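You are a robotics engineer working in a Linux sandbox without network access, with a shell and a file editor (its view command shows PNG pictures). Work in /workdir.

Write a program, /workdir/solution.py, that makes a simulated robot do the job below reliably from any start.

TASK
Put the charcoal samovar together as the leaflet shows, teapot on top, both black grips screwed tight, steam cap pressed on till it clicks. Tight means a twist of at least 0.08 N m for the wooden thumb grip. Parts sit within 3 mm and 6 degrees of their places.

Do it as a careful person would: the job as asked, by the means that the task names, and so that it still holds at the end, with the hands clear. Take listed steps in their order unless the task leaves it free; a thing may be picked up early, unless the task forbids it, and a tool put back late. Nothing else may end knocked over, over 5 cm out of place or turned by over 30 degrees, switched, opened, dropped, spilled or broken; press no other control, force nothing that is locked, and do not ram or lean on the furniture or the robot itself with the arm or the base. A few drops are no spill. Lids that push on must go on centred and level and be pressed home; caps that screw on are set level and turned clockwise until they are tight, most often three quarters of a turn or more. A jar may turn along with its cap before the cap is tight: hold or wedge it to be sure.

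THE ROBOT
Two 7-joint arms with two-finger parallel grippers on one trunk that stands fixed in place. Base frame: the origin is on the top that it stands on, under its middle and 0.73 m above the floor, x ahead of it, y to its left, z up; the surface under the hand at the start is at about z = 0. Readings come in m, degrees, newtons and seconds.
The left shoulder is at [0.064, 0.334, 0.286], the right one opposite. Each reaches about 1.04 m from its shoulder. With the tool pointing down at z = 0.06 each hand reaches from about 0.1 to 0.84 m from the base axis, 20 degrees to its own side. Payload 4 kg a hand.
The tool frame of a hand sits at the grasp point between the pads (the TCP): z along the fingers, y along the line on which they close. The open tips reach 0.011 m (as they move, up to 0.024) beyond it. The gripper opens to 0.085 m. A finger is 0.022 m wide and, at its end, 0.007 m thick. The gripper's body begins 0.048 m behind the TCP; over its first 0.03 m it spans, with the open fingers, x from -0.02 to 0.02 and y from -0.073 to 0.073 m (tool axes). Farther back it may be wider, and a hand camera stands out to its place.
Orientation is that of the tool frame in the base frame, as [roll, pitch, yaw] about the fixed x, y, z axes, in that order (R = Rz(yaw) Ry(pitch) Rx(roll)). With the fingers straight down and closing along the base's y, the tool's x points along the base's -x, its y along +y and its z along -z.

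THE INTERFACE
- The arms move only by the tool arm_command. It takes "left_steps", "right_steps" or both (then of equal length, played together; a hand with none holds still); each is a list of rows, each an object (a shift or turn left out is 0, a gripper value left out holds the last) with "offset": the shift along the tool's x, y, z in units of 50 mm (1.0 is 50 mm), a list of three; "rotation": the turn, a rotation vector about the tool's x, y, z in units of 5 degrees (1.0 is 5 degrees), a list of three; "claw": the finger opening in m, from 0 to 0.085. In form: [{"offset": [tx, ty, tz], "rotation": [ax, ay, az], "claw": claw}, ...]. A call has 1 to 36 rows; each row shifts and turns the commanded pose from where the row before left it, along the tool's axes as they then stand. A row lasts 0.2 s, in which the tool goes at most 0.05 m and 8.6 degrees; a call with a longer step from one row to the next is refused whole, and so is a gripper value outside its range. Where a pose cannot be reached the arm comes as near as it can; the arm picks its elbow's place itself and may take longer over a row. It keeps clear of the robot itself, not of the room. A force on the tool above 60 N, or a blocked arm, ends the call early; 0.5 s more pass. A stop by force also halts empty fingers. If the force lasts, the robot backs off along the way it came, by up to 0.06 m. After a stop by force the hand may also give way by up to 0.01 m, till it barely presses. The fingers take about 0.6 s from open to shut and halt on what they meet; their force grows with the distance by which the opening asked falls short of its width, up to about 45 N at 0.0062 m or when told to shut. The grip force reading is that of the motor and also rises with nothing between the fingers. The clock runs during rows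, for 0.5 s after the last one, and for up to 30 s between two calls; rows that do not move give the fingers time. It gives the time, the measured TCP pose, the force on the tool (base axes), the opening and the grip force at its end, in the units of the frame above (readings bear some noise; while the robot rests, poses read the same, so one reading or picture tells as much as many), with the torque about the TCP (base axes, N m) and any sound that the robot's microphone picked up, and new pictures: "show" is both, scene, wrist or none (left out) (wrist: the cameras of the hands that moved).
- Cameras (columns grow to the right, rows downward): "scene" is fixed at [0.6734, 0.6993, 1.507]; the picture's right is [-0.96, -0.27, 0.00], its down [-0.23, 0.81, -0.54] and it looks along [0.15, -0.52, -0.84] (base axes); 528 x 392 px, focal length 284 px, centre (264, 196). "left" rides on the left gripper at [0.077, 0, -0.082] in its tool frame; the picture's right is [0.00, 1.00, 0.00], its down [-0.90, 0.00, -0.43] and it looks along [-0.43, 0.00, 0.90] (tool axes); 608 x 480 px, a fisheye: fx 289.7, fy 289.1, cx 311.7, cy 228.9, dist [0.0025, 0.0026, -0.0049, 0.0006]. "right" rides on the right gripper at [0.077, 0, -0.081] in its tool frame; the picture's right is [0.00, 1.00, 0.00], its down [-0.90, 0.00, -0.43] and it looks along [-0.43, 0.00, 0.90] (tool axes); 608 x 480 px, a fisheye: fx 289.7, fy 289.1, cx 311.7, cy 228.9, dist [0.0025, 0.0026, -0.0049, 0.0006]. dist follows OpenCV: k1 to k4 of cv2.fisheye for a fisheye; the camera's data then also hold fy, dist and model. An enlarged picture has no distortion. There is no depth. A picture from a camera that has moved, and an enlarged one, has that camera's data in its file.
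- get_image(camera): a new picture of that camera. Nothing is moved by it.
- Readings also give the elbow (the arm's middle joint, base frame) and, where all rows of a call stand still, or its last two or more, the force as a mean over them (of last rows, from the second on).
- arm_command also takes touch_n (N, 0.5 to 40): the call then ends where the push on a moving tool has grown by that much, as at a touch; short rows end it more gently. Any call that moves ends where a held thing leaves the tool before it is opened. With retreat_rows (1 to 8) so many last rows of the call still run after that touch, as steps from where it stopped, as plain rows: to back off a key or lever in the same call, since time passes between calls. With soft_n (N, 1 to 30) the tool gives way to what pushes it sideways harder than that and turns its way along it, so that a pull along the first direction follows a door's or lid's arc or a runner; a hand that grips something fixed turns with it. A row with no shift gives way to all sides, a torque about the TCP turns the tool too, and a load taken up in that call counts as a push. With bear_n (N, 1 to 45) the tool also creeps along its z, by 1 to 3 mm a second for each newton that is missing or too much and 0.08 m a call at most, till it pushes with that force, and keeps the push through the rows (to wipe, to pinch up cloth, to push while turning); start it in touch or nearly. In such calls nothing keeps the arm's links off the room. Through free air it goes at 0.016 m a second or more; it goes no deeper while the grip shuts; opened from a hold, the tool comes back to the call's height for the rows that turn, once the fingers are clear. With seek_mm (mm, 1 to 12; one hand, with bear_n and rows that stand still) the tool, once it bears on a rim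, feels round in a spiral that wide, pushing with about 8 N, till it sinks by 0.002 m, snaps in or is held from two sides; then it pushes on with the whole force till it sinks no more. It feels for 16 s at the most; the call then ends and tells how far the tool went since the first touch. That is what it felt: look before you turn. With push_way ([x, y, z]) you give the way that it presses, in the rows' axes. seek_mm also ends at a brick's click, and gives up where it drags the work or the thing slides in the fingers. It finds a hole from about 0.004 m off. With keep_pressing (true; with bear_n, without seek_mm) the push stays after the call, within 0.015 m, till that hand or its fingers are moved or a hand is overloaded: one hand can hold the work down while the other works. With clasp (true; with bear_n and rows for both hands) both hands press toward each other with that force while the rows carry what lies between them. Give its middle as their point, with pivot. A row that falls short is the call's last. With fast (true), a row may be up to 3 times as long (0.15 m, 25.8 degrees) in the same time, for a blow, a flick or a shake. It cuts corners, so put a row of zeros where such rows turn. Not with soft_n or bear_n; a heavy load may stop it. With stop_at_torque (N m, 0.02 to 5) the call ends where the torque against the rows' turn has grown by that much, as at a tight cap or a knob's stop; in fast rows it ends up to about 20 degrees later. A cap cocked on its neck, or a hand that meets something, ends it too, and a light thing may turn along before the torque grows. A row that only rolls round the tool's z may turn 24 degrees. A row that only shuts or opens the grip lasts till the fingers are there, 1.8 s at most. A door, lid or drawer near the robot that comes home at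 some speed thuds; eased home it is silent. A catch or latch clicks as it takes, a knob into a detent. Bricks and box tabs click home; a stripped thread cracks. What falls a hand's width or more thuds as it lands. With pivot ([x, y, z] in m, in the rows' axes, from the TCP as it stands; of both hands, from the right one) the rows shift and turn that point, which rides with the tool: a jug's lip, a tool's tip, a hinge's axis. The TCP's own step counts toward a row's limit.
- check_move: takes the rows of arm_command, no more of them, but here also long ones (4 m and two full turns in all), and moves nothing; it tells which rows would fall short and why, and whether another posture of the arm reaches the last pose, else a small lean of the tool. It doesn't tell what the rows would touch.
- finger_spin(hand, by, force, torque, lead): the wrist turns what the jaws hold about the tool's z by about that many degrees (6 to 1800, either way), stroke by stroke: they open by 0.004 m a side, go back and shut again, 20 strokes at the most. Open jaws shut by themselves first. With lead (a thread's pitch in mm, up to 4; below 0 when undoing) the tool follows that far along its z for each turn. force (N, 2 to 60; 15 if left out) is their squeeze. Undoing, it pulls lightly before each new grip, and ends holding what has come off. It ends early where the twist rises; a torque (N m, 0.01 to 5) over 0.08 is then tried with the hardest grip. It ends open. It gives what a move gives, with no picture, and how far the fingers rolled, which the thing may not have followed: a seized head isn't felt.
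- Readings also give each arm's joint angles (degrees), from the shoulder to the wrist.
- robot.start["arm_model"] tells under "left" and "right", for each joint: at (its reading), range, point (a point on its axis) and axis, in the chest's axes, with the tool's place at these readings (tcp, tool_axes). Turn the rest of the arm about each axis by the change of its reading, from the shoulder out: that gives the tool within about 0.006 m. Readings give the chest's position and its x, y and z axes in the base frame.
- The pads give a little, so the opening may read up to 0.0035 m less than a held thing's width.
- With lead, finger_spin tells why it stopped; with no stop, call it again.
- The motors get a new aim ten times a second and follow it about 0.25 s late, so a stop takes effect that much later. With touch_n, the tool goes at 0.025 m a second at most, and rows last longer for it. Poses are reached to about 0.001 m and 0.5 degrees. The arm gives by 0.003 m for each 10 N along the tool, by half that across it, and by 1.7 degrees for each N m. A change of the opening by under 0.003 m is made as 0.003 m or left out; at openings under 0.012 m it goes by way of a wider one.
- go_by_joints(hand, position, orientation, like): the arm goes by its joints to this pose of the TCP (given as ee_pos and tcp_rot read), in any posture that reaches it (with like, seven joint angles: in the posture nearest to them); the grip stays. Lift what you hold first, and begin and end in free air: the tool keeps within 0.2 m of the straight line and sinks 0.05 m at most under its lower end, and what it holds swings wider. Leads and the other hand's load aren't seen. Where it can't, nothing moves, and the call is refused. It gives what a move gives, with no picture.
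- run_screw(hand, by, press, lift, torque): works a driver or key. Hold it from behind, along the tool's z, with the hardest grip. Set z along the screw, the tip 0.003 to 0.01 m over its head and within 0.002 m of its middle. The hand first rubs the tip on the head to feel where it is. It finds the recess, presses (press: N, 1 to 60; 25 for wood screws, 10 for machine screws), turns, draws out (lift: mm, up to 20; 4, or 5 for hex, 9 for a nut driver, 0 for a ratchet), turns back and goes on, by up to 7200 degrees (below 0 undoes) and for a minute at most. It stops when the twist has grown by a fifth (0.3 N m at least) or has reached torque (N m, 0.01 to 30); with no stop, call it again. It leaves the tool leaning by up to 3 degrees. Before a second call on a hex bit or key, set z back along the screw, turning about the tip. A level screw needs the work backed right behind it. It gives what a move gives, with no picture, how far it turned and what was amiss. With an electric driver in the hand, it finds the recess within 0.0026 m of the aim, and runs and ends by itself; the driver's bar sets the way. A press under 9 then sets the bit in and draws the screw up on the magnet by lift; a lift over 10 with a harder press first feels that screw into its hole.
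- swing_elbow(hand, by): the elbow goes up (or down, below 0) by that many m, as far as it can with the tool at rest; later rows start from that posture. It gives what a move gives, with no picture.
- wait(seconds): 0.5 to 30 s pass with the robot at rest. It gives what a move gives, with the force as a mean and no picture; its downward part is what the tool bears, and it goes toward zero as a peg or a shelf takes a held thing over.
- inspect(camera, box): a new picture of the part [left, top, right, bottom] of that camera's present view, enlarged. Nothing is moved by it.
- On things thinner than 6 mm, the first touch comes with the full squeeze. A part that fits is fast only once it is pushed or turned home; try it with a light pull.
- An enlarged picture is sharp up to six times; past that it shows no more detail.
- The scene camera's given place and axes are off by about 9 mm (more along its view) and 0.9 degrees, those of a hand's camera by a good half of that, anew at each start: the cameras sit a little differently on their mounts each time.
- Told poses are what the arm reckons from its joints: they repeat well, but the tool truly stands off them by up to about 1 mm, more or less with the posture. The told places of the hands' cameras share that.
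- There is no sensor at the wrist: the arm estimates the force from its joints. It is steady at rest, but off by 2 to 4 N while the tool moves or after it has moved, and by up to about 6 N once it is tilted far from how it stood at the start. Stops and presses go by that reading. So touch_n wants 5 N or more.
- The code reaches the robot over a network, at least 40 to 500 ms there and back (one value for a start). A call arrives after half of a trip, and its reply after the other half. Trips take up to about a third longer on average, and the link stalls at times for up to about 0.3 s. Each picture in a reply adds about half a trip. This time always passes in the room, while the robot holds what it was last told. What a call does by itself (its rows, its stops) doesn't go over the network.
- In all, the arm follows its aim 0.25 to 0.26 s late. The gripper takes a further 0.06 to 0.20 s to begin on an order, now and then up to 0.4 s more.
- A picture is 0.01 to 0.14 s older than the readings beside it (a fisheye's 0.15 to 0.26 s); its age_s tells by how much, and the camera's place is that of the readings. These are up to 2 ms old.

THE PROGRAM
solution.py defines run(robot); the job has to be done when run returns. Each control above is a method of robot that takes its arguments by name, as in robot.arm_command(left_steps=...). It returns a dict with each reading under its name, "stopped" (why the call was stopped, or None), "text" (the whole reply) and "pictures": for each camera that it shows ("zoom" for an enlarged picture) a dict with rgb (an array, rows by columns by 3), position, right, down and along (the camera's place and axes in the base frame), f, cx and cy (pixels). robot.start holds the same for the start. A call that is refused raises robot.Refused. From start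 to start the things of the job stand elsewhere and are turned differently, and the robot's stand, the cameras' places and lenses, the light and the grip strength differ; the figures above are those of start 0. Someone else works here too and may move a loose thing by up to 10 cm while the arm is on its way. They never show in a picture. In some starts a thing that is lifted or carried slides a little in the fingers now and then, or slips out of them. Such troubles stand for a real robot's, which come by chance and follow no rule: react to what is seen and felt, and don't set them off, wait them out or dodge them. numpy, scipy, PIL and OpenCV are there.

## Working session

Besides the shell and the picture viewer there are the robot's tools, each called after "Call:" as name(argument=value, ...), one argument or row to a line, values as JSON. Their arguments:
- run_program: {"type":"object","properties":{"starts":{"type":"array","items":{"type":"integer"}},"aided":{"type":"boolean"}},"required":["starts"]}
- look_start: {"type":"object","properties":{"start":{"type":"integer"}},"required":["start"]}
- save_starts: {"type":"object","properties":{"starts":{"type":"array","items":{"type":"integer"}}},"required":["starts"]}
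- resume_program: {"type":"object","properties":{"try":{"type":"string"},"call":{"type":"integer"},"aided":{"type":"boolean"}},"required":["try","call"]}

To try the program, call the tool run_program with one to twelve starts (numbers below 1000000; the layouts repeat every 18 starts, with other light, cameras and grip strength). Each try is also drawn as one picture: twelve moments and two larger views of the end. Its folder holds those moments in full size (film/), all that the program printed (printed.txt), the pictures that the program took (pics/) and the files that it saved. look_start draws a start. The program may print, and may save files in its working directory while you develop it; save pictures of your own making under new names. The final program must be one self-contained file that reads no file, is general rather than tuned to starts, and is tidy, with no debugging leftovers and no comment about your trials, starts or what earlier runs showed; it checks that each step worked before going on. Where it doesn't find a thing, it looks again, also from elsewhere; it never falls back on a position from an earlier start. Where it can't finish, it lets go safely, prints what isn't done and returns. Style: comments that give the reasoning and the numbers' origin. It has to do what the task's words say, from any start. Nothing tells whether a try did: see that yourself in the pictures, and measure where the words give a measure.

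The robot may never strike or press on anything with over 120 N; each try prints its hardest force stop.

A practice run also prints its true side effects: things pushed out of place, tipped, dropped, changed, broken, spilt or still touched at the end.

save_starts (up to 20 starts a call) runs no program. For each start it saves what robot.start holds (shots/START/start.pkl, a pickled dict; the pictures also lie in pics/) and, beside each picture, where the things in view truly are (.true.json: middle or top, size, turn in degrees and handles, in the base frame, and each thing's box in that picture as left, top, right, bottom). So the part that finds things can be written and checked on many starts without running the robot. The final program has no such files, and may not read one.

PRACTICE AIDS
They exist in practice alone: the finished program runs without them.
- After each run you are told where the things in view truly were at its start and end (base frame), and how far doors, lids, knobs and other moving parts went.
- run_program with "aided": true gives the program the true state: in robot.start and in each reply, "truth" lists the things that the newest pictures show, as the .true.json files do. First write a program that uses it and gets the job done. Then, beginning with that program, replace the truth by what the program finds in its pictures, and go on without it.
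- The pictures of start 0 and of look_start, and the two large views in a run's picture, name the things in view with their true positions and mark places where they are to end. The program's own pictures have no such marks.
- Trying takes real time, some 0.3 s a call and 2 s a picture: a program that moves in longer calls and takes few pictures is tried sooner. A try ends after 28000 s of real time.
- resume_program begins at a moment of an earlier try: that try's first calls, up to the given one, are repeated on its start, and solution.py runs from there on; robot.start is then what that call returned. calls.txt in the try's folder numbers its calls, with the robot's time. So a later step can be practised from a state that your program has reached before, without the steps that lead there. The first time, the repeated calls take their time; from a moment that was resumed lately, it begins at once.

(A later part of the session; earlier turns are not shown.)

```bash
cd /workdir; cat dev/src/90_job.py
```

```text
# ---------------------------------------------------------------- the job

STROKE = 147 * DEG  # this much roll always fits into the wrist's range, one way round or the other
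GRIP_WIDTH = 23 * MM


class Job(Handler):
    def misfit(self, part, pose):
        """How far a pose is off the part's seat: sideways and upward (m), and its tilt (radians)."""
        error = inverse(part.seats()[0]) @ pose
        return apart(error[:3, 3], 0), error[2, 3], angle_between(error[:3, 2], Z)

    def sits_well(self, part, pose):
        """Whether a part may stay on its seat. A wrong turn about its axis does not count: true_up mends that."""
        aside, up, tilt = self.misfit(part, pose)
        if part.proud:
            # Anywhere this near it is threaded on its pin. Lifted again, it might take the cover along.
            return aside < 8 * MM and tilt < 20 * DEG
        # The task allows 3 mm and 6 degrees. Two thirds of that are aimed at, as the measurement has its error.
        return max(aside / (3 * MM), abs(up) / (3 * MM), tilt / (6 * DEG)) < (2 / 3 if part.placings < 3 else 1)

    def accept(self, part, pose):
        """Notes where a part that sits well has been seen."""
        part.doubted = False
        if part.proud:  # it has no play on its pin, so its place tells how the cover is turned
            error = heading(carry(inverse(part.host.pose), pose[:3, 3])) - heading(part.seat[:3, 3])
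            self.move(part.host, part.host.pose @ turn(Z * error))
            part.pose = part.seats()[0]
        else:
            self.move(part, upright(pose, part.due()[2, 3]))

    def verify(self, part, arm=None):
        """Measures a part on its seat, from two sides at a time. It stays mounted only if it sits well."""
        whole, radius, seen = self.with_fittings(part), part.shape.radius + 15 * MM, None
        arm = arm or self.vantage(part.middle, 0.15 + radius, radius)
        views = [arm.look(part.middle, radius)]
        for _ in range(3):
            self.vantage(part.middle, 0.15 + radius, radius, [arm], views[-2:])
            views.append(arm.look(part.middle, radius))
            pose = part.pose if part.round else self.spun(whole, views[-2:], part.pose, 30)
            match = self.refit(whole, views[-2:], pose, spread(3, 3, 3, 0 if part.round else 3), 8 * MM)
            seen = match.pose if match.share > THERE else seen
            if match.share > THERE and self.sits_well(part, seen):
                self.accept(part, seen)
                return
        part.mounted = part.doubted = False
        if seen is None:
            part.forget()
            for rider in self.riders(part):
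                rider.doubted = True
            raise Trouble("it is not seen on its seat")
        self.move(part, seen)
        aside, up, tilt = self.misfit(part, seen)
        raise Trouble(f"it sits {aside / MM:.1f} mm aside, {up / MM:.1f} mm high and {tilt / DEG:.0f} degrees askew")

    def bring(self, part):
        """Takes a part to its seat, or to a place on the board from where it can be taken better."""
        if part.pose is None:
            self.find([part], part.last_seen)
            if part.pose is None or self.sits_well(part, part.pose):
                part.suppose_seated()
                raise Trouble("it is not found anywhere else, so it is looked for on its seat")
        arm, target = self.take(part)
        part.fast, part.strokes, arm.clicked = False, 0, False
        if not target.is_seat:
            self.set_down(arm, target)
            return
        self.check_seat(arm)
        self.put(arm, self.seat_target(part))
        if part is self.cap:
            # Pushed this far it stands firm. It would slide between the pads at 15 N, before it clicks.
            arm.command([{}] * 5, bear_n=11)
            part.fast = arm.clicked
        part.mounted, part.doubted, part.placings = True, True, part.placings + 1
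        self.let_go(arm)
        part.pose = raised(part.pose, -part.drop)
        for rider in self.riders(part):
            rider.pose = nearest(rider.seats(), rider.pose)
        self.verify(part, arm)

    def stand_over(self, point, yaws, sweep=0.0):
        """Brings an upright hand over point, in that one of its yaws(arm) from which it can best roll by sweep."""
        choices = [(arm.strain(tool_pose(point, yaw - np.linspace(0, sweep, 12))).mean()
                    + 2 * apart(arm.pose[:3, 3], point), arm, tool_pose(point, yaw))
                   for arm in self.arms for yaw in yaws(arm)]
        for cost, arm, tool in sorted(choices, key=lambda choice: choice[0]):
            if np.isfinite(cost) and self.reach(arm, raised(tool, 45 * MM), [tool]):
                return arm, tool
        raise Trouble("neither hand can stand upright over it")

    def screw(self, grip):
        """Turns a thumb grip clockwise until it withstands 0.15 N m, which is well over the 0.08 asked for."""
        # The fingers close along the cover's rim, so they hold the cover against the twist. The tips reach down to
        # where the grip's head begins.
        radial, stood = heading(grip.pose[:3, 3] - self.cover.pose[:3, 3]), self.body.pose
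        point = grip.pose[:3, 3] + (11 * MM + tip_reach(GRIP_WIDTH)) * Z
        arm, tool = self.stand_over(point, lambda arm: (radial, radial + np.pi), STROKE)
        arm.fingers(GRIP_WIDTH + SPARE)
        if arm.sink(tool, 30 * MM, 0, 5 * MM, TOUCH + 3):
            grip.doubted = True
            raise Trouble("the fingers met something on the way down")
        # The thread takes three turns and runs freely up to its last 30 degrees. Quick strokes stay short of that.
        while grip.strokes < 7:
            arm.fingers(GRIP_WIDTH - 3 * MM)
            if arm.opening < GRIP_WIDTH - 2.5 * MM:
                grip.doubted = True
                raise Trouble("the fingers missed it")
            arm.roll(STROKE)
            grip.strokes += 1
            arm.fingers(GRIP_WIDTH + 8 * MM)
            arm.roll(-STROKE)
            arm.slide(tool)
        # Twisting on at a tight grip would drag the cover and jolt the body, so the calls are short.
        for _ in range(20):
            tight = arm.note(self.robot.finger_spin(hand=arm.side, by=70, force=20, torque=0.15, lead=0.7))
            arm.slide(tool)
            if tight:
                break
        else:
            grip.doubted = True
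            raise Trouble("it does not get tight")
        self.let_go(arm)
        self.measure_again(self.cover)
        # The twist that was felt may have been that of pushing the samovar about.
        if apart(self.body.pose[:3, 3], stood[:3, 3]) > 5 * MM:
            raise Trouble("the samovar has shifted under the hand")
        grip.fast = True

    def press(self, cap):
        """Presses the steam cap with the shut finger tips, 5 N harder each time, until it clicks."""
        point = carry(cap.pose, (cap.shape.high[2] + tip_reach(0)) * Z)
        # The arm yields away from its shoulder as it presses, so the tips' long side is laid that way.
        arm, tool = self.stand_over(point, lambda arm: [heading(point - arm.shoulder)])
        arm.fingers(0)
        arm.clicked = False
        touched = arm.sink(tool, 30 * MM, -4 * MM, 1.5 * MM, TOUCH)
        for force in range(10, 50, 5):
            if touched and not arm.clicked:
                arm.command([{}] * 5, bear_n=force)
        cap.fast, cap.doubted = arm.clicked, not arm.clicked
        arm.slide(raised(tool, 45 * MM))
        arm.fingers(OPEN)
        if not cap.fast:
            raise Trouble("it does not click")

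    def measure_again(self, part):
        """Measures the body, and then the place and turn of a part on it."""
        wide = self.keep_track_of_body()[1]
        radius = part.shape.radius + 15 * MM
        view = self.vantage(part.middle, 0.13 + radius, radius).look(part.middle, radius)
        if not self.check_standing(part, [wide, view], 5 * MM, 40):
            part.doubted = True
            raise Trouble(f"the {part.name} is not seen on its seat")

    def true_up(self, part, limit):
        """Measures the turn of a part on its seat, and turns it back by a light pinch if that is over limit."""
        for _ in range(4):
            self.measure_again(part)
            error = heading((inverse(part.pose) @ nearest(part.seats(), part.pose))[:3, 0])
            if abs(error) < limit:
                return
            plan = self.plan_for(part, self.seat_target(part))
            tool = part.pose @ plan.grasp if plan else None
            if plan and self.reach(plan.arm, raised(tool, HOVER), [tool]):
                self.pinch(part, plan, plan.width - 3 * MM)
                plan.arm.slide(part.pose @ turn(Z * error) @ plan.grasp)
                self.let_go(plan.arm)
        print(f"The {part.name} may be turned by {error / DEG:.0f} degrees.")

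    def advance(self, part):
        """Does the next thing that the part needs."""
        if part.doubted:
            if part.host is self.cover:
                self.measure_again(self.cover)  # it may have turned, and the part with it
            self.verify(part)
        elif not part.mounted:
            self.bring(part)
        elif part is self.cap:
            self.press(part)
        else:
            self.screw(part)

    def build_up_to(self, last):
        """Takes one step with the first part that is not done. Returns True once all up to last are, and stay so."""
        for part in self.parts[:self.parts.index(last) + 1]:
            if not part.done:
                self.advance(part)
                return False
        if last is self.cap:
            # Screwing may have turned the cover. At 55 mm from its axis, each degree puts the grips 1 mm off.
            self.true_up(self.cover, 1.2 * DEG)
            self.cover.doubted = True
            self.verify(self.cover)
        if last is self.parts[-1]:
            self.true_up(self.pot, 3 * DEG)  # the hand may have brushed it
        if last in (self.cap, self.parts[-1]):
            self.true_up(self.key, 3 * DEG)  # it rolls in its socket, or jumps out, when the body is jolted
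        return True

    def persist(self, name, step):
        """Repeats a step until it returns True. After a trouble the hands are freed and the body is looked at."""
        troubles, troubled = 0, False
        for _ in range(30):
            try:
                if troubled:
                    for arm in self.arms:
                        self.free_hand(arm)
                    if self.leaflet.pose is not None:
                        self.keep_track_of_body()
                troubled = False
                if step():
                    return
            except (Trouble, self.robot.Refused) as trouble:
                print(f"{name}: {trouble}")
                troubles, troubled = troubles + 1, True
                if troubles == 14:
                    break
                if troubles % 4 == 0:  # what could not be reached then may be reached from another side now
                    self.refused.clear()
        raise Stuck(f"{name}: given up")

    def survey(self):
        if self.leaflet.pose is None:
            self.get_bearings()
        self.find([*self.parts, self.peg])
        return True

    def assemble(self):
        self.step_back()
        self.persist("first look", self.survey)
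        for part in self.parts:
            self.refused.clear()
            self.persist(part.name, functools.partial(self.build_up_to, part))


def run(robot):
    job = Job(robot)
    try:
        job.assemble()
    except (Stuck, Trouble, robot.Refused) as trouble:
        print(trouble)
    for arm in job.arms:
        try:
            job.free_hand(arm)
            job.go_home(arm)
        except (Trouble, robot.Refused) as trouble:
            print(trouble)
    missing = [part.name for part in job.parts if not part.done]
    print("Not done: " + ", ".join(missing) if missing else "The samovar is put together.")
```

```bash
cd /workdir; sh dev/lg.sh 044 | tail -n +296; grep -n "infuser\|teapot" runs/044_start115/log.txt | tail -70
```

```text
t941 steam cap right cost 2.08 w 16 lean 0 tip [ 0. -0.  3.] seat
  101_examine_steam_cap anew 0.00 -0 GONE
steam cap: it is no longer where it was
    cap aside 112.3 up -171.1 ang 0.0 due 113.1
t958 steam cap right cost 2.05 w 16 lean 0 tip [-0.  0.  3.] seat
    cap aside 0.4 up 1.1 ang 0.3 due 0.7
    t 1032.0 right STOP  ['heard: snap'] F [0.0, -2.8, 24.5] op 0.0
    cover aside 0.2 up 0.1 ang 0.2 due 0.2
t1065 chimney damper right cost 1.93 w 14 lean 10 tip [ 6. -0. 15.] seat
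  sink False [ 1.1  1.3 -0.3] F [0.9, -0.7, 6.3] op 13.6
    damper aside 1.0 up 0.1 ang 0.2 due 1.0
t1114 teapot crown right cost 1.01 w 58 lean 0 tip [-0. -0. 34.] seat
    crown aside 0.1 up 0.1 ang 0.1 due 0.1
t1165 brewing teapot right cost 1.97 w 10 lean 10 tip [-61.   0.  19.] seat
  elbow right [ 0.26 -0.22  0.64] -> [ 0.2  -0.2   0.66] lean 9
  elbow right [ 0.21 -0.2   0.65] -> [ 0.19 -0.19  0.66] lean 10
    teapot aside 0.7 up -0.1 ang 0.2 due 0.8
t1230 leaf infuser right cost 4.17 w 51 lean 0 tip [-0.  0. 32.] seat
    infuser aside 0.2 up -0.2 ang 0.1 due 0.7
t1295 teapot cover right cost 1.40 w 14 lean 0 tip [-0.  0. 18.] seat
    cover aside 0.8 up 0.1 ang 0.1 due 0.4
The samovar is put together.
END t1378 cpu 244
empty spots 6
== /workdir/runs/044_start118/log.txt
t116 bearings, fix ['[-1.2 -4.8 -1.4] [ 0.2 -0.3  0.4]', '[-4.6  4.3  5.7] [0.3 0.2 0.1]'] ['[2.  1.7 0. ] [0.  0.  0.2]', '[1.4 0.5 0. ] [ 0.  0. -0.]']
  t122 020_spot FOUND steam cap 0.73 240 | apot crown 0.47 218 TRUE [-1. -0. -0.] tilt 180/180
t309 tap key right cost 1.81 w 4 lean 0 tip [ 0.  0. 51.] seat
    key aside 0.5 up -0.3 ang 0.6 due 0.5
t362 ring cover right cost 1.37 w 50 lean 0 tip [-0.  0. 14.] seat
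    cover aside 0.5 up -0.3 ang 0.1 due 0.5
t411 left thumb grip right cost 1.88 w 23 lean 0 tip [-0.  0. 11.] seat
    grip aside 0.8 up 2.7 ang 0.4 due 0.6
    t 542.1 right STOP  ['fingers rolled: 70.0'] F [-0.7, 1.9, 1.0] op 0.0344
    t 557.9 right STOP twist ['fingers rolled: 11.0'] F [-1.7, 1.8, 1.6] op 0.0349
t572 right thumb grip right cost 2.19 w 23 lean 20 tip [ 1.  1. 13.] seat
    grip aside 0.5 up 2.3 ang 1.3 due 0.5
    t 714.2 right STOP twist ['fingers rolled: 41.0'] F [-2.1, 1.0, -0.5] op 0.0344
t728 steam cap right cost 3.77 w 16 lean 40 tip [-0. -0.  8.] REST
  082_examine_steam_cap anew 0.73 671 d [-0.8 -0.4  0. ] [-0. -0. -0.] TRUE [ 0. -1. -0.] tilt 180/180
  085_examine_steam_cap anew 0.79 770 d [ 4.7 -6.4 -1.5] [-9.1 11.8 -1.6] TRUE [-1.  1.  0.] tilt 90/90
t765 steam cap right cost 3.81 w 16 lean 40 tip [1. 1. 4.] REST
  086_examine_steam_cap anew 0.80 481 d [-0.1  0.2 -1.4] [-0.  -0.4  0. ] TRUE [-0. -1.  0.] tilt 90/90
  sink False [ 0.4  1.7 -0.8] F [-1.2, -0.4, 2.3] op 15.5
t800 steam cap right cost 1.90 w 16 lean 0 tip [0. 0. 3.] seat
    cap aside 0.3 up 1.5 ang 0.2 due 2.5
    t 877.6 right STOP  ['heard: snap'] F [-7.5, -6.5, 30.2] op 0.0
    cover aside 0.7 up -0.1 ang 0.2 due 0.7
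t939 chimney damper right cost 1.54 w 14 lean 0 tip [ 0.  0. 14.] seat
    damper aside 0.5 up 0.3 ang 0.2 due 0.5
t987 teapot crown right cost 1.00 w 58 lean 0 tip [-0. -0. 34.] seat
  elbow right [ 0.23 -0.08  0.58] -> [ 0.17 -0.08  0.6 ] lean 1
    crown aside 0.4 up 0.4 ang 0.4 due 0.4
t1040 brewing teapot left cost 1.31 w 10 lean 0 tip [-60.   0.  19.] seat
    teapot aside 0.6 up 0.7 ang 0.1 due 0.8
t1100 leaf infuser left cost 4.17 w 51 lean 0 tip [-0.  0. 32.] seat
    infuser aside 1.1 up 0.2 ang 0.2 due 0.8
t1151 teapot cover left cost 1.40 w 14 lean 0 tip [-0.  0. 18.] seat
    cover aside 0.5 up 0.4 ang 0.3 due 0.4
The samovar is put together.
END t1231 cpu 212
empty spots 4
== /workdir/runs/044_start120/log.txt
empty spots 0
== /workdir/runs/044_start121/log.txt
t102 bearings, fix ['[-5.1 -2.9 10.1] [-0.6  0.2 -0.1]', '[-2.1  2.1  6.5] [-0.1  0.3  0.2]'] ['[ 0.9 -0.8  0. ] [0.  0.  0.1]', '[ 0.6 -1.1  0. ] [0.  0.  0.4]']
  t110 019_spot FOUND steam cap 0.83 295 | apot crown 0.46 184 TRUE [ 1. -0. -0.] tilt 180/180
  t317 032_spot FOUND apot cover 0.85 643 TRUE [ 1.  1. -1.] tilt 28/29
t317 tap key right cost 2.53 w 4 lean 10 tip [ 1. -0. 51.] seat
    key aside 0.1 up 0.1 ang 0.2 due 0.1
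t374 ring cover right cost 1.40 w 50 lean 0 tip [ 0.  0. 14.] seat
    cover aside 0.6 up 0.0 ang 0.2 due 0.6
t430 left thumb grip right cost 1.46 w 23 lean 0 tip [-0.  0. 11.] seat
    grip aside 0.4 up 2.3 ang 0.3 due 0.4
    t 588.6 right STOP  ['fingers rolled: 70.0'] F [-0.9, 0.6, 0.9] op 0.0348
    t 604.0 right STOP twist ['fingers rolled: 2.0'] F [-0.2, 0.1, 0.0] op 0.0348
t618 right thumb grip right cost 1.62 w 23 lean 10 tip [ 1.  1. 12.] seat
  066_examine_right_thumb_grip anew 0.74 777 d [-0.1 -0.2 -0. ] [-0.  0. -0.] TRUE [ 322. -122. -171.] tilt 0/0
    grip aside 0.2 up 2.0 ang 0.9 due 3.6
    t 782.8 right STOP  ['fingers rolled: 70.0'] F [0.5, 0.4, -0.3] op 0.0348
    t 798.6 right STOP twist ['fingers rolled: 2.0'] F [-0.6, 1.0, 0.6] op 0.0348
t815 steam cap right cost 3.69 w 16 lean 40 tip [0. 1. 8.] REST
  078_examine_steam_cap anew 0.84 696 d [ 1.1  1.8 -0. ] [ 0. -0. -0.] TRUE [-0.  2. -0.] tilt 180/180
  081_examine_steam_cap anew 0.82 452 d [ 3.   0.  -2.2] [13.1 -6.9 -1.1] TRUE [ 1.  0. -0.] tilt 90/90
t857 steam cap right cost 3.77 w 16 lean 40 tip [-1. -1.  4.] REST
  082_examine_steam_cap anew 0.89 770 d [ 0.1 -0.1 -1.8] [ 0.4 -0.3 -0. ] TRUE [ 0.  2. -0.] tilt 90/90
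t894 steam cap right cost 1.90 w 16 lean 0 tip [-0. -0.  3.] seat
    cap aside 0.4 up 0.7 ang 0.1 due 3.1
    t 971.6 right STOP  ['heard: snap'] F [-2.4, -1.7, 23.8] op 0.0
    cover aside 0.3 up 0.1 ang 0.2 due 0.3
t1038 chimney damper right cost 2.36 w 14 lean 20 tip [ 9.  2. 17.] seat
  112_chimney_damper sh 0.48 len 1804 d [0.6 0.1 0.7] [ 0.1 -0.2  0. ] TRUE [ 1. -0.  0.] tilt 0/0
    damper aside 0.6 up 0.9 ang 0.2 due 0.6
t1090 teapot crown right cost 1.20 w 58 lean 10 tip [ 1.  0. 34.] seat
    crown aside 0.8 up 0.3 ang 0.5 due 0.8
t1142 brewing teapot right cost 1.10 w 10 lean 0 tip [-60.   0.  19.] seat
  elbow right [ 0.25 -0.2   0.64] -> [ 0.23 -0.19  0.65] lean 1
    teapot aside 1.4 up 0.4 ang 0.2 due 1.2
t1194 leaf infuser right cost 4.15 w 51 lean 0 tip [-0. -0. 32.] seat
    infuser aside 0.8 up 0.9 ang 0.2 due 1.1
t1248 teapot cover left cost 1.90 w 14 lean 18 tip [ 0.  0. 19.] seat
  141_examine_teapot_cover anew 0.86 1162 d [0.3 1.3 0.4] [ 1.1 -1.3 -0. ] TRUE [0. 1. 0.] tilt 27/27
    cover aside 0.9 up 0.3 ang 0.2 due 0.7
The samovar is put together.
END t1331 cpu 220
empty spots 3
== /workdir/runs/044_start125/log.txt
empty spots 0
12:  t91 019_spot FOUND ing teapot 0.60 343 TRUE [-0.  1. -0.] tilt 0/0 dyaw 0
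14:  t91 022_spot FOUND af infuser 0.76 875 TRUE [-1.  2. -0.] tilt 0/0
131:t941 call 430 ADVANCE teapot crown
132:t941 cpu 190 PLAN teapot crown right cost 1.04 w 58 lean 0 tip [-0. -0. 34.] seat
134:  128_examine_teapot_crown anew 0.84 2573 d [-0.  -0.5  0. ] [ 0. -0.  0.] TRUE [-0. -1.  0.] tilt 0/0
136:  129_held_teapot_crown sh 0.77 len 3096 d [ 0.9 -0.6  0.3] [0.  0.1 0. ] TRUE [-1. -0.  0.] tilt 0/0
139:  133_held_teapot_crown sh 0.72 len 2908 d [-0.  0. -0.] [ 0.   0.1 -0. ] TRUE [-1. -1. -0.] tilt 0/0
141:  134_teapot_crown sh 0.78 len 5825 d [-0.4 -0.2 -0. ] [ 0.1  0.1 -0. ] TRUE [-1. -0. -0.] tilt 0/0
142:  MISFIT teapot crown aside 0.7 up -0.0 ang 0.1 due 0.7
143:t991 call 455 ADVANCE brewing teapot
144:t991 cpu 195 PLAN brewing teapot right cost 2.05 w 10 lean 0 tip [-60.   0.  19.] seat
145:  136_examine_brewing_teapot anew 0.73 1329 d [ 0.6  0.5 -0. ] [ 0.  -0.  -0.2] TRUE [-1.  0. -0.] tilt 0/0 dyaw -0
147:  138_held_brewing_teapot sh 0.71 len 1372 d [-0.4  0.2  0.1] [ 0.3 -0.1  0.2] TRUE [-1.  0. -0.] tilt 1/0 dyaw -0
149:  141_teapot_crown sh 0.72 len 1562 d [-0.1  0.2  0. ] [0. 0. 0.] TRUE [-1. -0.  0.] tilt 0/0
150:  144_held_brewing_teapot sh 0.71 len 1392 d [ 0.2 -0.   0.3] [-0.1 -1.2  0.2] TRUE [-1. -1. -0.] tilt 1/2 dyaw 0
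152:  145_brewing_teapot sh 0.70 len 3019 d [ 1.  -0.2  0.8] [-0.3  0.1  0. ] TRUE [-1. -1.  0.] tilt 0/0 dyaw 0
153:  MISFIT brewing teapot aside 1.3 up 0.5 ang 0.3 due 1.1
154:t1055 call 483 ADVANCE leaf infuser
155:t1055 cpu 204 PLAN leaf infuser right cost 4.19 w 51 lean 0 tip [-0.  0. 32.] seat
156:  147_examine_leaf_infuser anew 0.80 1587 d [-0.4 -1.7  0. ] [-0. -0. -0.] TRUE [-1.  0. -0.] tilt 0/0
158:  148_held_leaf_infuser sh 0.83 len 1808 d [1.  0.2 0.1] [ 0.7  0.  -0. ] TRUE [-1. -0.  0.] tilt 0/0
160:  150_brewing_teapot sh 0.81 len 6064 d [-0.1  0.1  0. ] [ 0.  0. -0.] TRUE [-1. -1. -0.] tilt 0/0 dyaw 0
161:  152_held_leaf_infuser sh 0.83 len 1851 d [ 0.   0.  -0.1] [-0. -0.  0.] TRUE [-1. -0.  1.] tilt 0/0
163:  153_leaf_infuser sh 0.81 len 3170 d [-0.9 -1.9 -0.2] [0.1 0.1 0. ] TRUE [-1. -0. -0.] tilt 0/0
164:  MISFIT leaf infuser aside 2.0 up 0.1 ang 0.1 due 2.4
165:  155_leaf_infuser sh 0.72 len 2823 d [-0.9 -1.9 -0.3] [-0. -0.  0.] TRUE [-1. -0. -1.] tilt 0/0
166:  MISFIT leaf infuser aside 2.1 up -0.1 ang 0.2 due 2.4
167:  157_leaf_infuser sh 0.80 len 3378 d [-1.2 -1.8 -0.2] [0.1 0.2 0. ] TRUE [-1. -0. -0.] tilt 0/0
168:  MISFIT leaf infuser aside 2.0 up 0.1 ang 0.1 due 2.5
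169:  MISFIT leaf infuser aside 2.0 up 0.1 ang 0.1 due 2.5
170:leaf infuser: it sits 2.0 mm aside, 0.1 mm high and 0 degrees askew
172:t1119 call 515 ADVANCE leaf infuser
173:t1119 NO PLAN leaf infuser
175:leaf infuser: no grasp is within reach
177:t1143 call 518 ADVANCE leaf infuser
178:t1143 NO PLAN leaf infuser
180:leaf infuser: no grasp is within reach
182:t1162 call 521 ADVANCE leaf infuser
183:t1162 NO PLAN leaf infuser
185:leaf infuser: no grasp is within reach
187:t1185 call 524 ADVANCE leaf infuser
188:t1185 NO PLAN leaf infuser
190:leaf infuser: no grasp is within reach
192:t1209 call 527 ADVANCE leaf infuser
193:t1209 NO PLAN leaf infuser
195:leaf infuser: no grasp is within reach
197:t1230 call 530 ADVANCE leaf infuser
198:t1230 NO PLAN leaf infuser
200:leaf infuser: no grasp is within reach
202:t1254 call 533 ADVANCE leaf infuser
203:t1254 NO PLAN leaf infuser
205:leaf infuser: no grasp is within reach
207:t1272 call 536 ADVANCE leaf infuser
208:t1272 NO PLAN leaf infuser
210:leaf infuser: no grasp is within reach
212:t1291 call 539 ADVANCE leaf infuser
213:t1291 NO PLAN leaf infuser
215:leaf infuser: no grasp is within reach
217:t1309 call 542 ADVANCE leaf infuser
218:t1309 NO PLAN leaf infuser
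220:leaf infuser: no grasp is within reach
222:t1328 call 545 ADVANCE leaf infuser
223:t1328 NO PLAN leaf infuser
225:leaf infuser: no grasp is within reach
```

```bash
cd /workdir; cat dev/src/80_handle.py
```

```text
# ---------------------------------------------------------------- taking a part and putting it down

TOUCH = 7  # N: the force reading is off by up to 4 N while the tool moves


class Handler(Planner):
    def approach(self, part):
        """Brings a hand over the part. Returns a plan that still suits the part as it is seen from there."""
        for attempt in range(6):
            plan, planned = self.plan(part), part.pose
            if not plan:
                self.draw_out(part)
                continue
            tool = planned @ plan.grasp
            if not self.reach(plan.arm, raised(tool, HOVER), [tool]):
                self.refused.append((plan.arm, tool))
                continue
            self.examine(plan.arm, part)
            if alike(planned, part.pose, (3 + attempt) * MM, (5 + 2 * attempt) * DEG):
                return plan
        raise Trouble("no grasp works out")

    def draw_out(self, part):
        """Moves a part that lies too near the body for a proper grasp to a free place, and leaves it as it lay."""
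        for arm, tool, width in self.slanted_ways(part)[:6]:
            outside = tool @ shift(-REACH_IN * Z)
            self.refused.append((arm, tool))  # if it comes to this again, another way is due
            if self.reach(arm, outside, [tool]):
                break
        else:
            raise Trouble("no grasp is within reach")
        lying = shift(-part.middle * (1, 1, 0) - self.ground(part.middle) * Z) @ part.pose
        arm.fingers(width + SPARE)
        with contextlib.suppress(Trouble):  # whatever happens, the hand has to come out the way that it went in
            arm.slide(tool, 5 * MM, touch_n=TOUCH + 3)
            arm.load, arm.held = part, inverse(arm.pose) @ part.pose
            arm.fingers(0)
            arm.slide(outside, 10 * MM)
        arm.slide(outside, 10 * MM)
        if not arm.load or arm.opening < 1 * MM:
            raise Trouble("it was not drawn out")
        self.set_down(arm, Target(self.free_places(part) @ lying, False, 30 * MM, 1.5 * MM, MOST_LEAN, SPARE, False), False)

    def pinch(self, part, plan, opening):
        """Lowers the hand from over its grasp, and shuts it on the part."""
        arm, tool = plan.arm, part.pose @ plan.grasp
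        arm.fingers(plan.width + SPARE)
        if arm.sink(tool, HOVER - 15 * MM, 0, 5 * MM, TOUCH + 3):
            if arm.pose[2, 3] > tool[2, 3] + 3 * MM:
                self.refused.append((arm, tool))
                raise Trouble("the fingers met something on the way down")
            arm.slide(raised(arm.pose, 1.5 * MM))
        arm.fingers(opening)
        # The pads give, so the opening may read up to 3.5 mm under the width.
        if not max(plan.width - 4 * MM, 1 * MM) < arm.opening < plan.width + 2 * MM:
            raise Trouble("the fingers did not close on it")

    def take(self, part):
        """Picks the part up. Returns the arm, and the target that the grasp was chosen for."""
        plan = self.approach(part)
        arm = plan.arm
        self.pinch(part, plan, 0)
        arm.load, arm.held = part, inverse(arm.pose) @ part.pose
        arm.slide(raised(arm.pose, HOVER), 15 * MM)
        self.check_load(arm)
        return arm, plan.target

    def let_go(self, arm, spare=SEAT_SPARE):
        """Opens the fingers a little, rises clear and opens them wide."""
        if arm.load:
            arm.load.pose = arm.pose @ arm.held
        arm.load = None
        arm.fingers(arm.opening + spare)
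        arm.slide(raised(arm.pose, HOVER))
        arm.fingers(OPEN)

    def tool_for(self, arm, target):
        tool = self.placing(arm, arm.load, inverse(arm.held), arm.opening, target)[1]
        if tool is None:
            raise Trouble("the hand cannot bring it to its place as it is held")
        return tool

    def stop_beside(self, arm, over, mouth, radius):
        """Takes the load beside the tool pose over, to where the camera sees past it and steeply down on mouth."""
        view = View(arm.lens)
        view.told = view.camera = MOUNT
        hide_hand(view, arm.opening)
        view.free[covered(view, [carry(inverse(MOUNT) @ arm.held, cloud) for cloud in arm.load.shape.clouds], 8)] = 0
        steps = np.arange(-0.14, 0.15, 0.02)
        offsets = np.stack(np.meshgrid(steps, steps, [0, 0.03, 0.07]), -1).reshape(-1, 3)
        stops = shift(offsets) @ over
        eyes = (stops @ MOUNT)[:, :3, 3]
        rings = mouth + np.concatenate([r * level(np.arange(12) * 30 * DEG) for r in (radius / 3, radius)])
        shown = view.sees(view.project(carry(inverse(stops), rings))).mean(1)
        cost = (5 * (1 - shown) + (angle_between(eyes - mouth, Z) / (35 * DEG)) ** 2
                + 5 * np.linalg.norm(offsets, axis=1) + arm.strain(stops))
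        clear = (stops[k] for k in np.argsort(cost) if np.isfinite(cost[k])
                 and self.gap(np.linspace(mouth + 0.03 * unit(eyes[k] - mouth), eyes[k], 25), self.things()) > 8 * MM
                 and self.gap(arm.bulk(stops[k]), self.things()) > 12 * MM)
        if not any(self.reach(arm, stop, [over]) for stop in itertools.islice(clear, 3)):
            raise Trouble("no way leads to its place")

    def check_seat(self, arm):
        """Measures the load's seat with the camera that also measures the load, so that its errors cancel."""
        part = arm.load
        over = raised(self.tool_for(arm, self.seat_target(part)), part.entry + ABOVE)
        mouth, radius = carry(part.seats()[0], part.entry * Z), part.shape.high[1] + 12 * MM
        self.stop_beside(arm, over, mouth, radius - 8 * MM)
        # From so near, the handles hardly show, so the body's heading is taken as known.
        wide = self.check_body(arm, 0.2)[1]
        mouth = carry(part.seats()[0], part.entry * Z)
        # The body is measured alone here, as the cover has 0.5 mm of play on it.
        turning, alone = (0.2, True) if part.host is self.body else (24, False)
        if not self.check_standing(part.host, [arm.look(mouth, radius), wide], 5 * MM, turning, alone):
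            part.host.doubted = True
            raise Trouble(f"the {part.host.name} is no longer where it was")

    def line_up(self, arm, target, watch):
        """Brings the load to just over the target, and again if it has slid on the way. Returns the tool's goal."""
        for _ in range(3):
            held, tool = arm.held, self.tool_for(arm, target)
            if not self.reach(arm, raised(tool, target.entry + ABOVE), [tool]):
                self.refused.append((arm, tool))
                continue
            if watch:
                self.check_load(arm)
            if alike(held, arm.held, 4 * MM, 4 * DEG):
                return nearest(tools_at(target, inverse(arm.held)[None])[0], tool)
        raise Trouble("it does not get in line with its place")

    def put(self, arm, target, watch=True):
        """Lowers the load until it touches. If it catches on a rim, it is lifted and tried again a little aside."""
        for offset in [np.zeros(3)] * 2 + list(0.9 * MM * level(np.arange(4) * 90 * DEG)):
            tool = shift(offset) @ self.line_up(arm, target, watch)
            # Heights are good to 1 mm on a seat. A harder push would drag the part aside, as the arm yields.
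            arm.sink(tool, target.entry + 8 * MM, 0 if target.drop else -1.5 * MM, 2 * MM, TOUCH)
            if arm.pose[2, 3] - tool[2, 3] < (arm.load.proud + 2 * MM if target.is_seat else 6 * MM):
                return
            arm.slide(raised(tool, target.entry + ABOVE))
            if not target.is_seat:  # something lies there unseen
                elsewhere = apart(target.poses[:, :3, 3], (tool @ arm.held)[:3, 3]) > 40 * MM
                target = target._replace(poses=target.poses[elsewhere])
        raise Trouble("it does not go in")

    def set_down(self, arm, target, watch=True):
        """Leaves the load at a place of rest, and looks how it has settled there."""
        part = arm.load
        self.put(arm, target, watch)
        self.let_go(arm, target.spare)
        part.pose = raised(part.pose, -target.drop)
        self.examine(arm, part)

    def free_hand(self, arm):
        """Leaves the hand empty, open and in free air, whatever it was doing."""
        part = arm.load
        if part:
            arm.slide(raised(arm.pose, 30 * MM))
            part.pose = arm.pose @ arm.held
        if part and arm.opening < 1 * MM:
            arm.load = None
            if apart(part.pose[:3, 3], part.seats()[0, :3, 3]) < 15 * MM:  # it may have dropped right into place
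                part.suppose_seated()
            else:
                part.forget()
        if arm.load:
            targets = (self.rest_target(part, tilt * DEG) for tilt in range(0, 181, 15))
            fitting = (target for target in targets
                       if self.placing(arm, part, inverse(arm.held), arm.opening, target)[1] is not None)
            target = next(fitting, None)
            if not target:
                raise Trouble("there is no place to put it down")
            self.set_down(arm, target, watch=False)
        if arm.opening < OPEN - 3 * MM:
            self.let_go(arm)
```

```bash
cd /workdir; cat dev/src/70_plan.py
```

```text
# ---------------------------------------------------------------- choosing a grasp

HOVER = 60 * MM  # the hand looks from this far over its grasp: the tips then clear the tallest part by 40 mm
REACH_IN = 80 * MM  # a slanted way in is this long: from outside the body's belly to its foot
ABOVE = 15 * MM  # a load waits this far over the height at which it could first touch
SPARE, SEAT_SPARE = 14 * MM, 8 * MM  # how much wider than the part the fingers come and go: on the board, at a seat
MOST_LEAN = 74 * DEG  # beyond this the wrist would touch the table
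SEAT_LEAN = 39 * DEG  # up to here the camera still sees the seat, and the hand keeps clear of the samovar
MOST_TIP = 75 * DEG  # one grasp tips a part by this much at ease: from 45 degrees of lean to 30 the other way

Target = namedtuple("Target", "poses any_spin entry drop lean spare is_seat")
Plan = namedtuple("Plan", "cost arm grasp width target")


def grasp_table(part):
    """Ways to pinch a part: tool poses in its axes, widths, costs, and families that differ only on the pad."""
    lean, across, deep = (v.ravel() for v in np.meshgrid(np.arange(-170, 181, 10), np.arange(-9, 10, 3) * MM,
                                                         np.arange(-4, 14) * MM))
    table = []
    for number, hold in enumerate(part.holds):
        width = hold.width * MM
        tip = tip_reach(width)
        line = np.outer(np.arange(hold.low + 0.25, hold.high, 0.5), Z * MM)
        aside = shift(hold.x * MM * X) @ hold.turns
        tools = (shift(line.mean(0)) @ turn(np.outer(lean * DEG, Y)) @ DOWN
                 @ shift(np.column_stack([across, 0 * deep, deep - tip])))
        x, _, z = np.moveaxis(carry(inverse(tools), line), -1, 0)
        # bite is the length (mm) of the held stretch that lies on the pad; near the pad's edge it counts less.
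        bite = 0.5 * np.clip(np.minimum(PAD_HALF - np.abs(x), tip - z) / (2.5 * MM), 0, 1).sum(1)
        depth = np.where(np.abs(x) < PAD_HALF, tip - z, 0).max(1)
        room = [part.shape.distance(carry(aside[0] @ tools, tip_points(width) + ahead * Z).reshape(-1, 3))
                .reshape(len(tools), -1).min(1) for ahead in (0, 1 * MM)]
        good = (bite >= min(2.5, 0.9 * (hold.high - hold.low))) & (room[0] > 1 * MM)
        cost = (5 / np.clip(bite, 1, 10) + 0.15 * (room[1] < 1 * MM) + 12 * np.abs(across) + 8 * np.abs(deep)
                + 1.5 * number + 60 * np.maximum(4.5 * MM - depth, 0))
        for k, spin in enumerate(aside):
            table.append((spin @ tools[good], np.full(good.sum(), width), cost[good],
                          (number * 100 + k) * 1000 + lean[good]))
    return [np.concatenate(column) for column in zip(*table)]


def tools_at(target, grasps):
    """The tool's pose for each grasp (rows) as it lets go at each of the target's poses (columns)."""
    if target.any_spin:
        grasps = standing((0, 0, 0), np.pi / 2 - heading(grasps[:, :3, 1])) @ grasps
    return raised(target.poses, target.drop)[None] @ grasps[:, None]


def gets_past(part, grasp, tool, width, spare):
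    """Whether the opened hand clears the part itself on its way straight down to tool, or straight up from there."""
    hand = np.concatenate([carry(tool, hand_points(width + 3 * MM, 6)), *carry(
        raised(tool, np.linspace(0.1, 0.7, 4) * HOVER), hand_points(width + spare - 4 * MM, 6))])
    return part.shape.distance(carry(grasp @ inverse(tool), hand)).min() > 0.3 * MM


class Planner(Finder):
    def __init__(self, robot):
        super().__init__(robot)
        self.grasps = {part: grasp_table(part) for part in self.parts}

    def awkwardness(self, arm, tools, lift):
        """The cost of tool poses that the hand has to come down to from lift above."""
        cost = (arm.strain(tools) + arm.strain(raised(tools, lift))) / 2 + (lean_of(tools) / (35 * DEG)) ** 2
        for other, pose in self.refused:
            if other is arm:
                # What failed is ruled out, and each failure speaks for the other arm around that place.
                cost = np.where(np.abs((tools - pose) * (1, 1, 1, 8)).max((-1, -2)) < 0.35, np.inf,
                                cost + (np.linalg.norm((tools - pose)[..., :3, 3], axis=-1) < 0.04))
        return cost

    def tightness(self, arm, tool, width, spare, lift, part):
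        """The cost of how near the hand comes to other things on its way down to tool; infinite if it touches."""
        wide = min(width + spare, OPEN)
        for spacing, steps in ((25, 1), (6, 4)):  # a few points rule out most poses quickly
            points = np.concatenate([carry(tool, hand_points(width, spacing)), arm.forearm_points(tool),
                                     *carry(raised(tool, np.linspace(0, lift, steps)), hand_points(wide, spacing))])
            gap = self.gap(points, self.things(part))
            # A plan leaves a millimetre for the part to lie otherwise in the fingers than was meant.
            if min(gap, self.height(points)) < (0.2 if arm.load else 1.2) * MM:
                return np.inf
        return 4 * MM / (gap + 1 * MM)

    def placing(self, arm, part, grasp, width, target):
        """The best of the target's poses for this grasp, as its cost and the tool's pose."""
        tools = tools_at(target, grasp[None])[0]
        costs = self.awkwardness(arm, tools, target.entry + ABOVE) + np.where(lean_of(tools) > target.lean, np.inf, 0)
        if arm.load:
            costs += 0.15 * np.linalg.norm(rotation_vector(inverse(arm.pose) @ tools), axis=1)
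        best = np.inf, None
        for tried, k in enumerate(np.argsort(costs)[:100]):
            if costs[k] + 0.13 < best[0] and (arm.load or tried < 2 or best[1] is None):
                cost = costs[k] + self.tightness(arm, tools[k], width, target.spare, target.entry + ABOVE, part)
                best = min(best, (cost, tools[k]), key=lambda choice: choice[0])
        return best

    def plan_for(self, part, target):
        """The best arm and grasp to take the part from where it is to the target, or None."""
        grasps, widths, costs, families = self.grasps[part]
        keep = np.flatnonzero(lean_of(part.pose @ grasps) < MOST_LEAN)
        # All the target's poses are as high as its first two, and tilted like one of these.
        at_goal = tools_at(target._replace(poses=target.poses[:2]), grasps[keep])
        at_goal = at_goal[np.arange(len(keep)), lean_of(at_goal).argmin(1)]
        fine = lean_of(at_goal) <= target.lean
        keep, at_goal = keep[fine], at_goal[fine]
        costs = costs.copy()
        for width in np.unique(widths[keep]):
            these = widths[keep] == width
            corners = np.concatenate([tip_points(w)[[0, 8, 9, 10, 11, 19, 20, 21]] for w in (width, width + SPARE)])
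            here, there = carry(part.pose @ grasps[keep[these]], corners), carry(at_goal[these], corners)
            room = np.min([self.height(here), self.height(there), self.gap(here, self.things(part))], 0)
            costs[keep[these]] += np.where(room < 1.3 * MM, np.inf, 0.6 * MM / np.maximum(room, 1 * MM))
        keep = keep[np.argsort(costs[keep])]
        keep = keep[np.unique(families[keep], return_index=True)[1]]
        choices = []
        for arm in self.arms if len(keep) else ():
            taking = costs[keep] + self.awkwardness(arm, part.pose @ grasps[keep], HOVER)
            taking += 0.3 * np.linalg.norm(arm.pose[:3, 3] - part.pose[:3, 3])
            leaving = self.awkwardness(arm, tools_at(target, grasps[keep]), target.entry + ABOVE).min(1)
            choices += [(a + b, a, arm, g) for a, b, g in zip(taking, leaving, keep) if np.isfinite(a + b)]
        plans = []
        # The costly check of the whole hand goes to the likeliest choices only, until eight have passed it.
        for least, taking, arm, g in sorted(choices, key=lambda choice: choice[0]):
            if len(plans) == 8 or any(least + 0.3 > plan.cost for plan in plans):
                break
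            tool = part.pose @ grasps[g]
            cost = taking + self.tightness(arm, tool, widths[g], SPARE, HOVER, part)
            if np.isfinite(cost) and gets_past(part, grasps[g], tool, widths[g], SPARE):
                leaving, tool = self.placing(arm, part, grasps[g], widths[g], target)
                if np.isfinite(leaving) and gets_past(part, grasps[g], tool, widths[g], target.spare):
                    plans.append(Plan(cost + leaving, arm, grasps[g], widths[g], target))
        return min(plans, key=lambda plan: plan.cost, default=None)

    def seat_target(self, part):
        """The part's seats. In a stack, the play of each part is used to lean it back toward the body's axis."""
        seats = part.seats()
        if part.host.round:
            seats = shift(np.clip((part.due() - seats[0])[:3, 3] / 2, -0.5 * MM, 0.5 * MM) * (1, 1, 0)) @ seats
        return Target(seats, part.round, part.entry, part.drop, SEAT_LEAN, SEAT_SPARE, True)

    def free_places(self, part):
        """Poses on the board with room for the part, in easy reach of an arm that also reaches its seat."""
        grid = np.stack(np.meshgrid(np.arange(-0.4, 0.41, 0.02), np.arange(-0.11, 0.12, 0.02), [BOARD_TOP]), -1)
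        spots = carry(self.board.pose, grid.reshape(-1, 3))
        ring = level(np.arange(12) * 30 * DEG)
        room = self.gap(spots[:, None] + np.concatenate([r * ring + h * Z for h in (0.015, 0.08, 0.13)
                                                         for r in (0.01, part.shape.radius + 0.02)]), self.things(part))
        seat = part.seats()[0, :3, 3] + (part.entry + 0.05) * Z
        ease = [sum(arm.strain(tool_pose(p, heading(p - arm.shoulder))) for p in (spots + 0.03 * Z, seat))
                for arm in self.arms]
        cost = np.minimum(np.min(ease, 0), 9) + 30 * MM / np.maximum(room, 0.1 * MM) + 2 * apart(spots, part.middle)
        cost += 8 * np.maximum(0.32 - spots[:, 0], 0)  # close to the robot, its arms are in each other's way
        chosen = []
        while len(chosen) < 8:
            chosen.append(spots[cost.argmin()])
            cost[apart(spots, chosen[-1]) < 0.06] += 9
        return (shift(np.array(chosen))[:, None] @ spins(12)).reshape(-1, 4, 4)

    def rest_target(self, part, tilt):
        """Ways to leave the part on the board at that tilt."""
        poses = self.free_places(part)
        if tilt > 40 * DEG:
            # It will be stood up by a hand that leans over from its top end, so it has to point a way that allows that.
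            tools = poses[:, None] @ tool_pose(0.03 * Z, np.array([np.pi, 0]), np.outer([50, 30], DEG * Y))
            ease = np.min([(arm.strain(tools) + arm.strain(raised(tools, HOVER))).sum(1) for arm in self.arms], 0)
            ease += 30 * (FAR - self.gap(carry(tools[:, 0], hand_points(OPEN, 14)), self.things(part)))
            poses = poses[np.argsort(ease)[:40]]
        _, y, z = (part.shape.cloud - part.shape.middle[2] * Z).T
        ways = (standing((np.abs(y) * np.sin(tilt) - z * np.cos(tilt)).max() * Z, np.array([0, np.pi]))
                @ turn(np.outer([tilt, -tilt], Y)) @ shift(-part.shape.middle[2] * Z))
        return Target((poses[:, None] @ ways).reshape(-1, 4, 4), True, 30 * MM, 1.5 * MM * (tilt > 0), MOST_LEAN, SPARE, False)

    def targets(self, part):
        """Where a part may go next, the best first: its seat, a rest from which it falls nearer to upright, any rest."""
        yield self.seat_target(part)
        tilt = angle_between(part.pose[:3, 2], Z)
        # The key stands on a narrow end, and would not right itself.
        less = [0] if part is self.key else np.arange(max(tilt - MOST_TIP, 0), tilt, 15 * DEG)
        for goal in (*less, tilt):
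            yield self.rest_target(part, goal)

    def plan(self, part):
        return next(filter(None, (self.plan_for(part, target) for target in self.targets(part))), None)

    def slanted_ways(self, part):
        """Ways to reach in for a part along the fingers and pinch it anyhow, the best first: arm, tool pose, width."""
        cloud, others, ways = carry(part.pose, part.shape.cloud), self.things(part), []
        steps = shift(np.outer(np.linspace(0, -REACH_IN, 6), Z))
        for yaw, lean in itertools.product(np.arange(0, 360, 15) * DEG, np.arange(-70, 71, 10) * DEG):
            across = level(yaw + np.pi / 2)
            span = (cloud - part.middle) @ across
            width = round(np.ptp(span), 3)
            # The tips go 5 mm past the part's middle, if they then stay 2 mm off the ground even when shut.
            tool = tool_pose(part.middle + (span.min() + width / 2) * across, yaw, lean * across)
            tool = tool @ shift((5 * MM - tip_reach(width)) * Z)
            tool = raised(tool, max(2 * MM - min(self.height(carry(tool, tip_points(w))) for w in (0, width + SPARE)), 0))
            costs = [self.awkwardness(arm, tool @ steps[::5], 0).mean() for arm in self.arms]
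            if width < OPEN - SPARE and np.isfinite(min(costs)):
                hand = np.concatenate([hand_points(w, 8) for w in (width, width + SPARE)])
                for arm, cost in zip(self.arms, costs):
                    points = np.concatenate([carry(tool @ steps, hand), arm.forearm_points(tool @ steps)], 1)
                    gap = self.gap(points, others).min()
                    if np.isfinite(cost) and min(gap, self.height(points).min()) > 1.5 * MM:
                        ways.append((0.3 * cost + 8 * MM / gap + 20 * width, arm, tool, width))
        return [way[1:] for way in sorted(ways, key=lambda way: way[0])]
```

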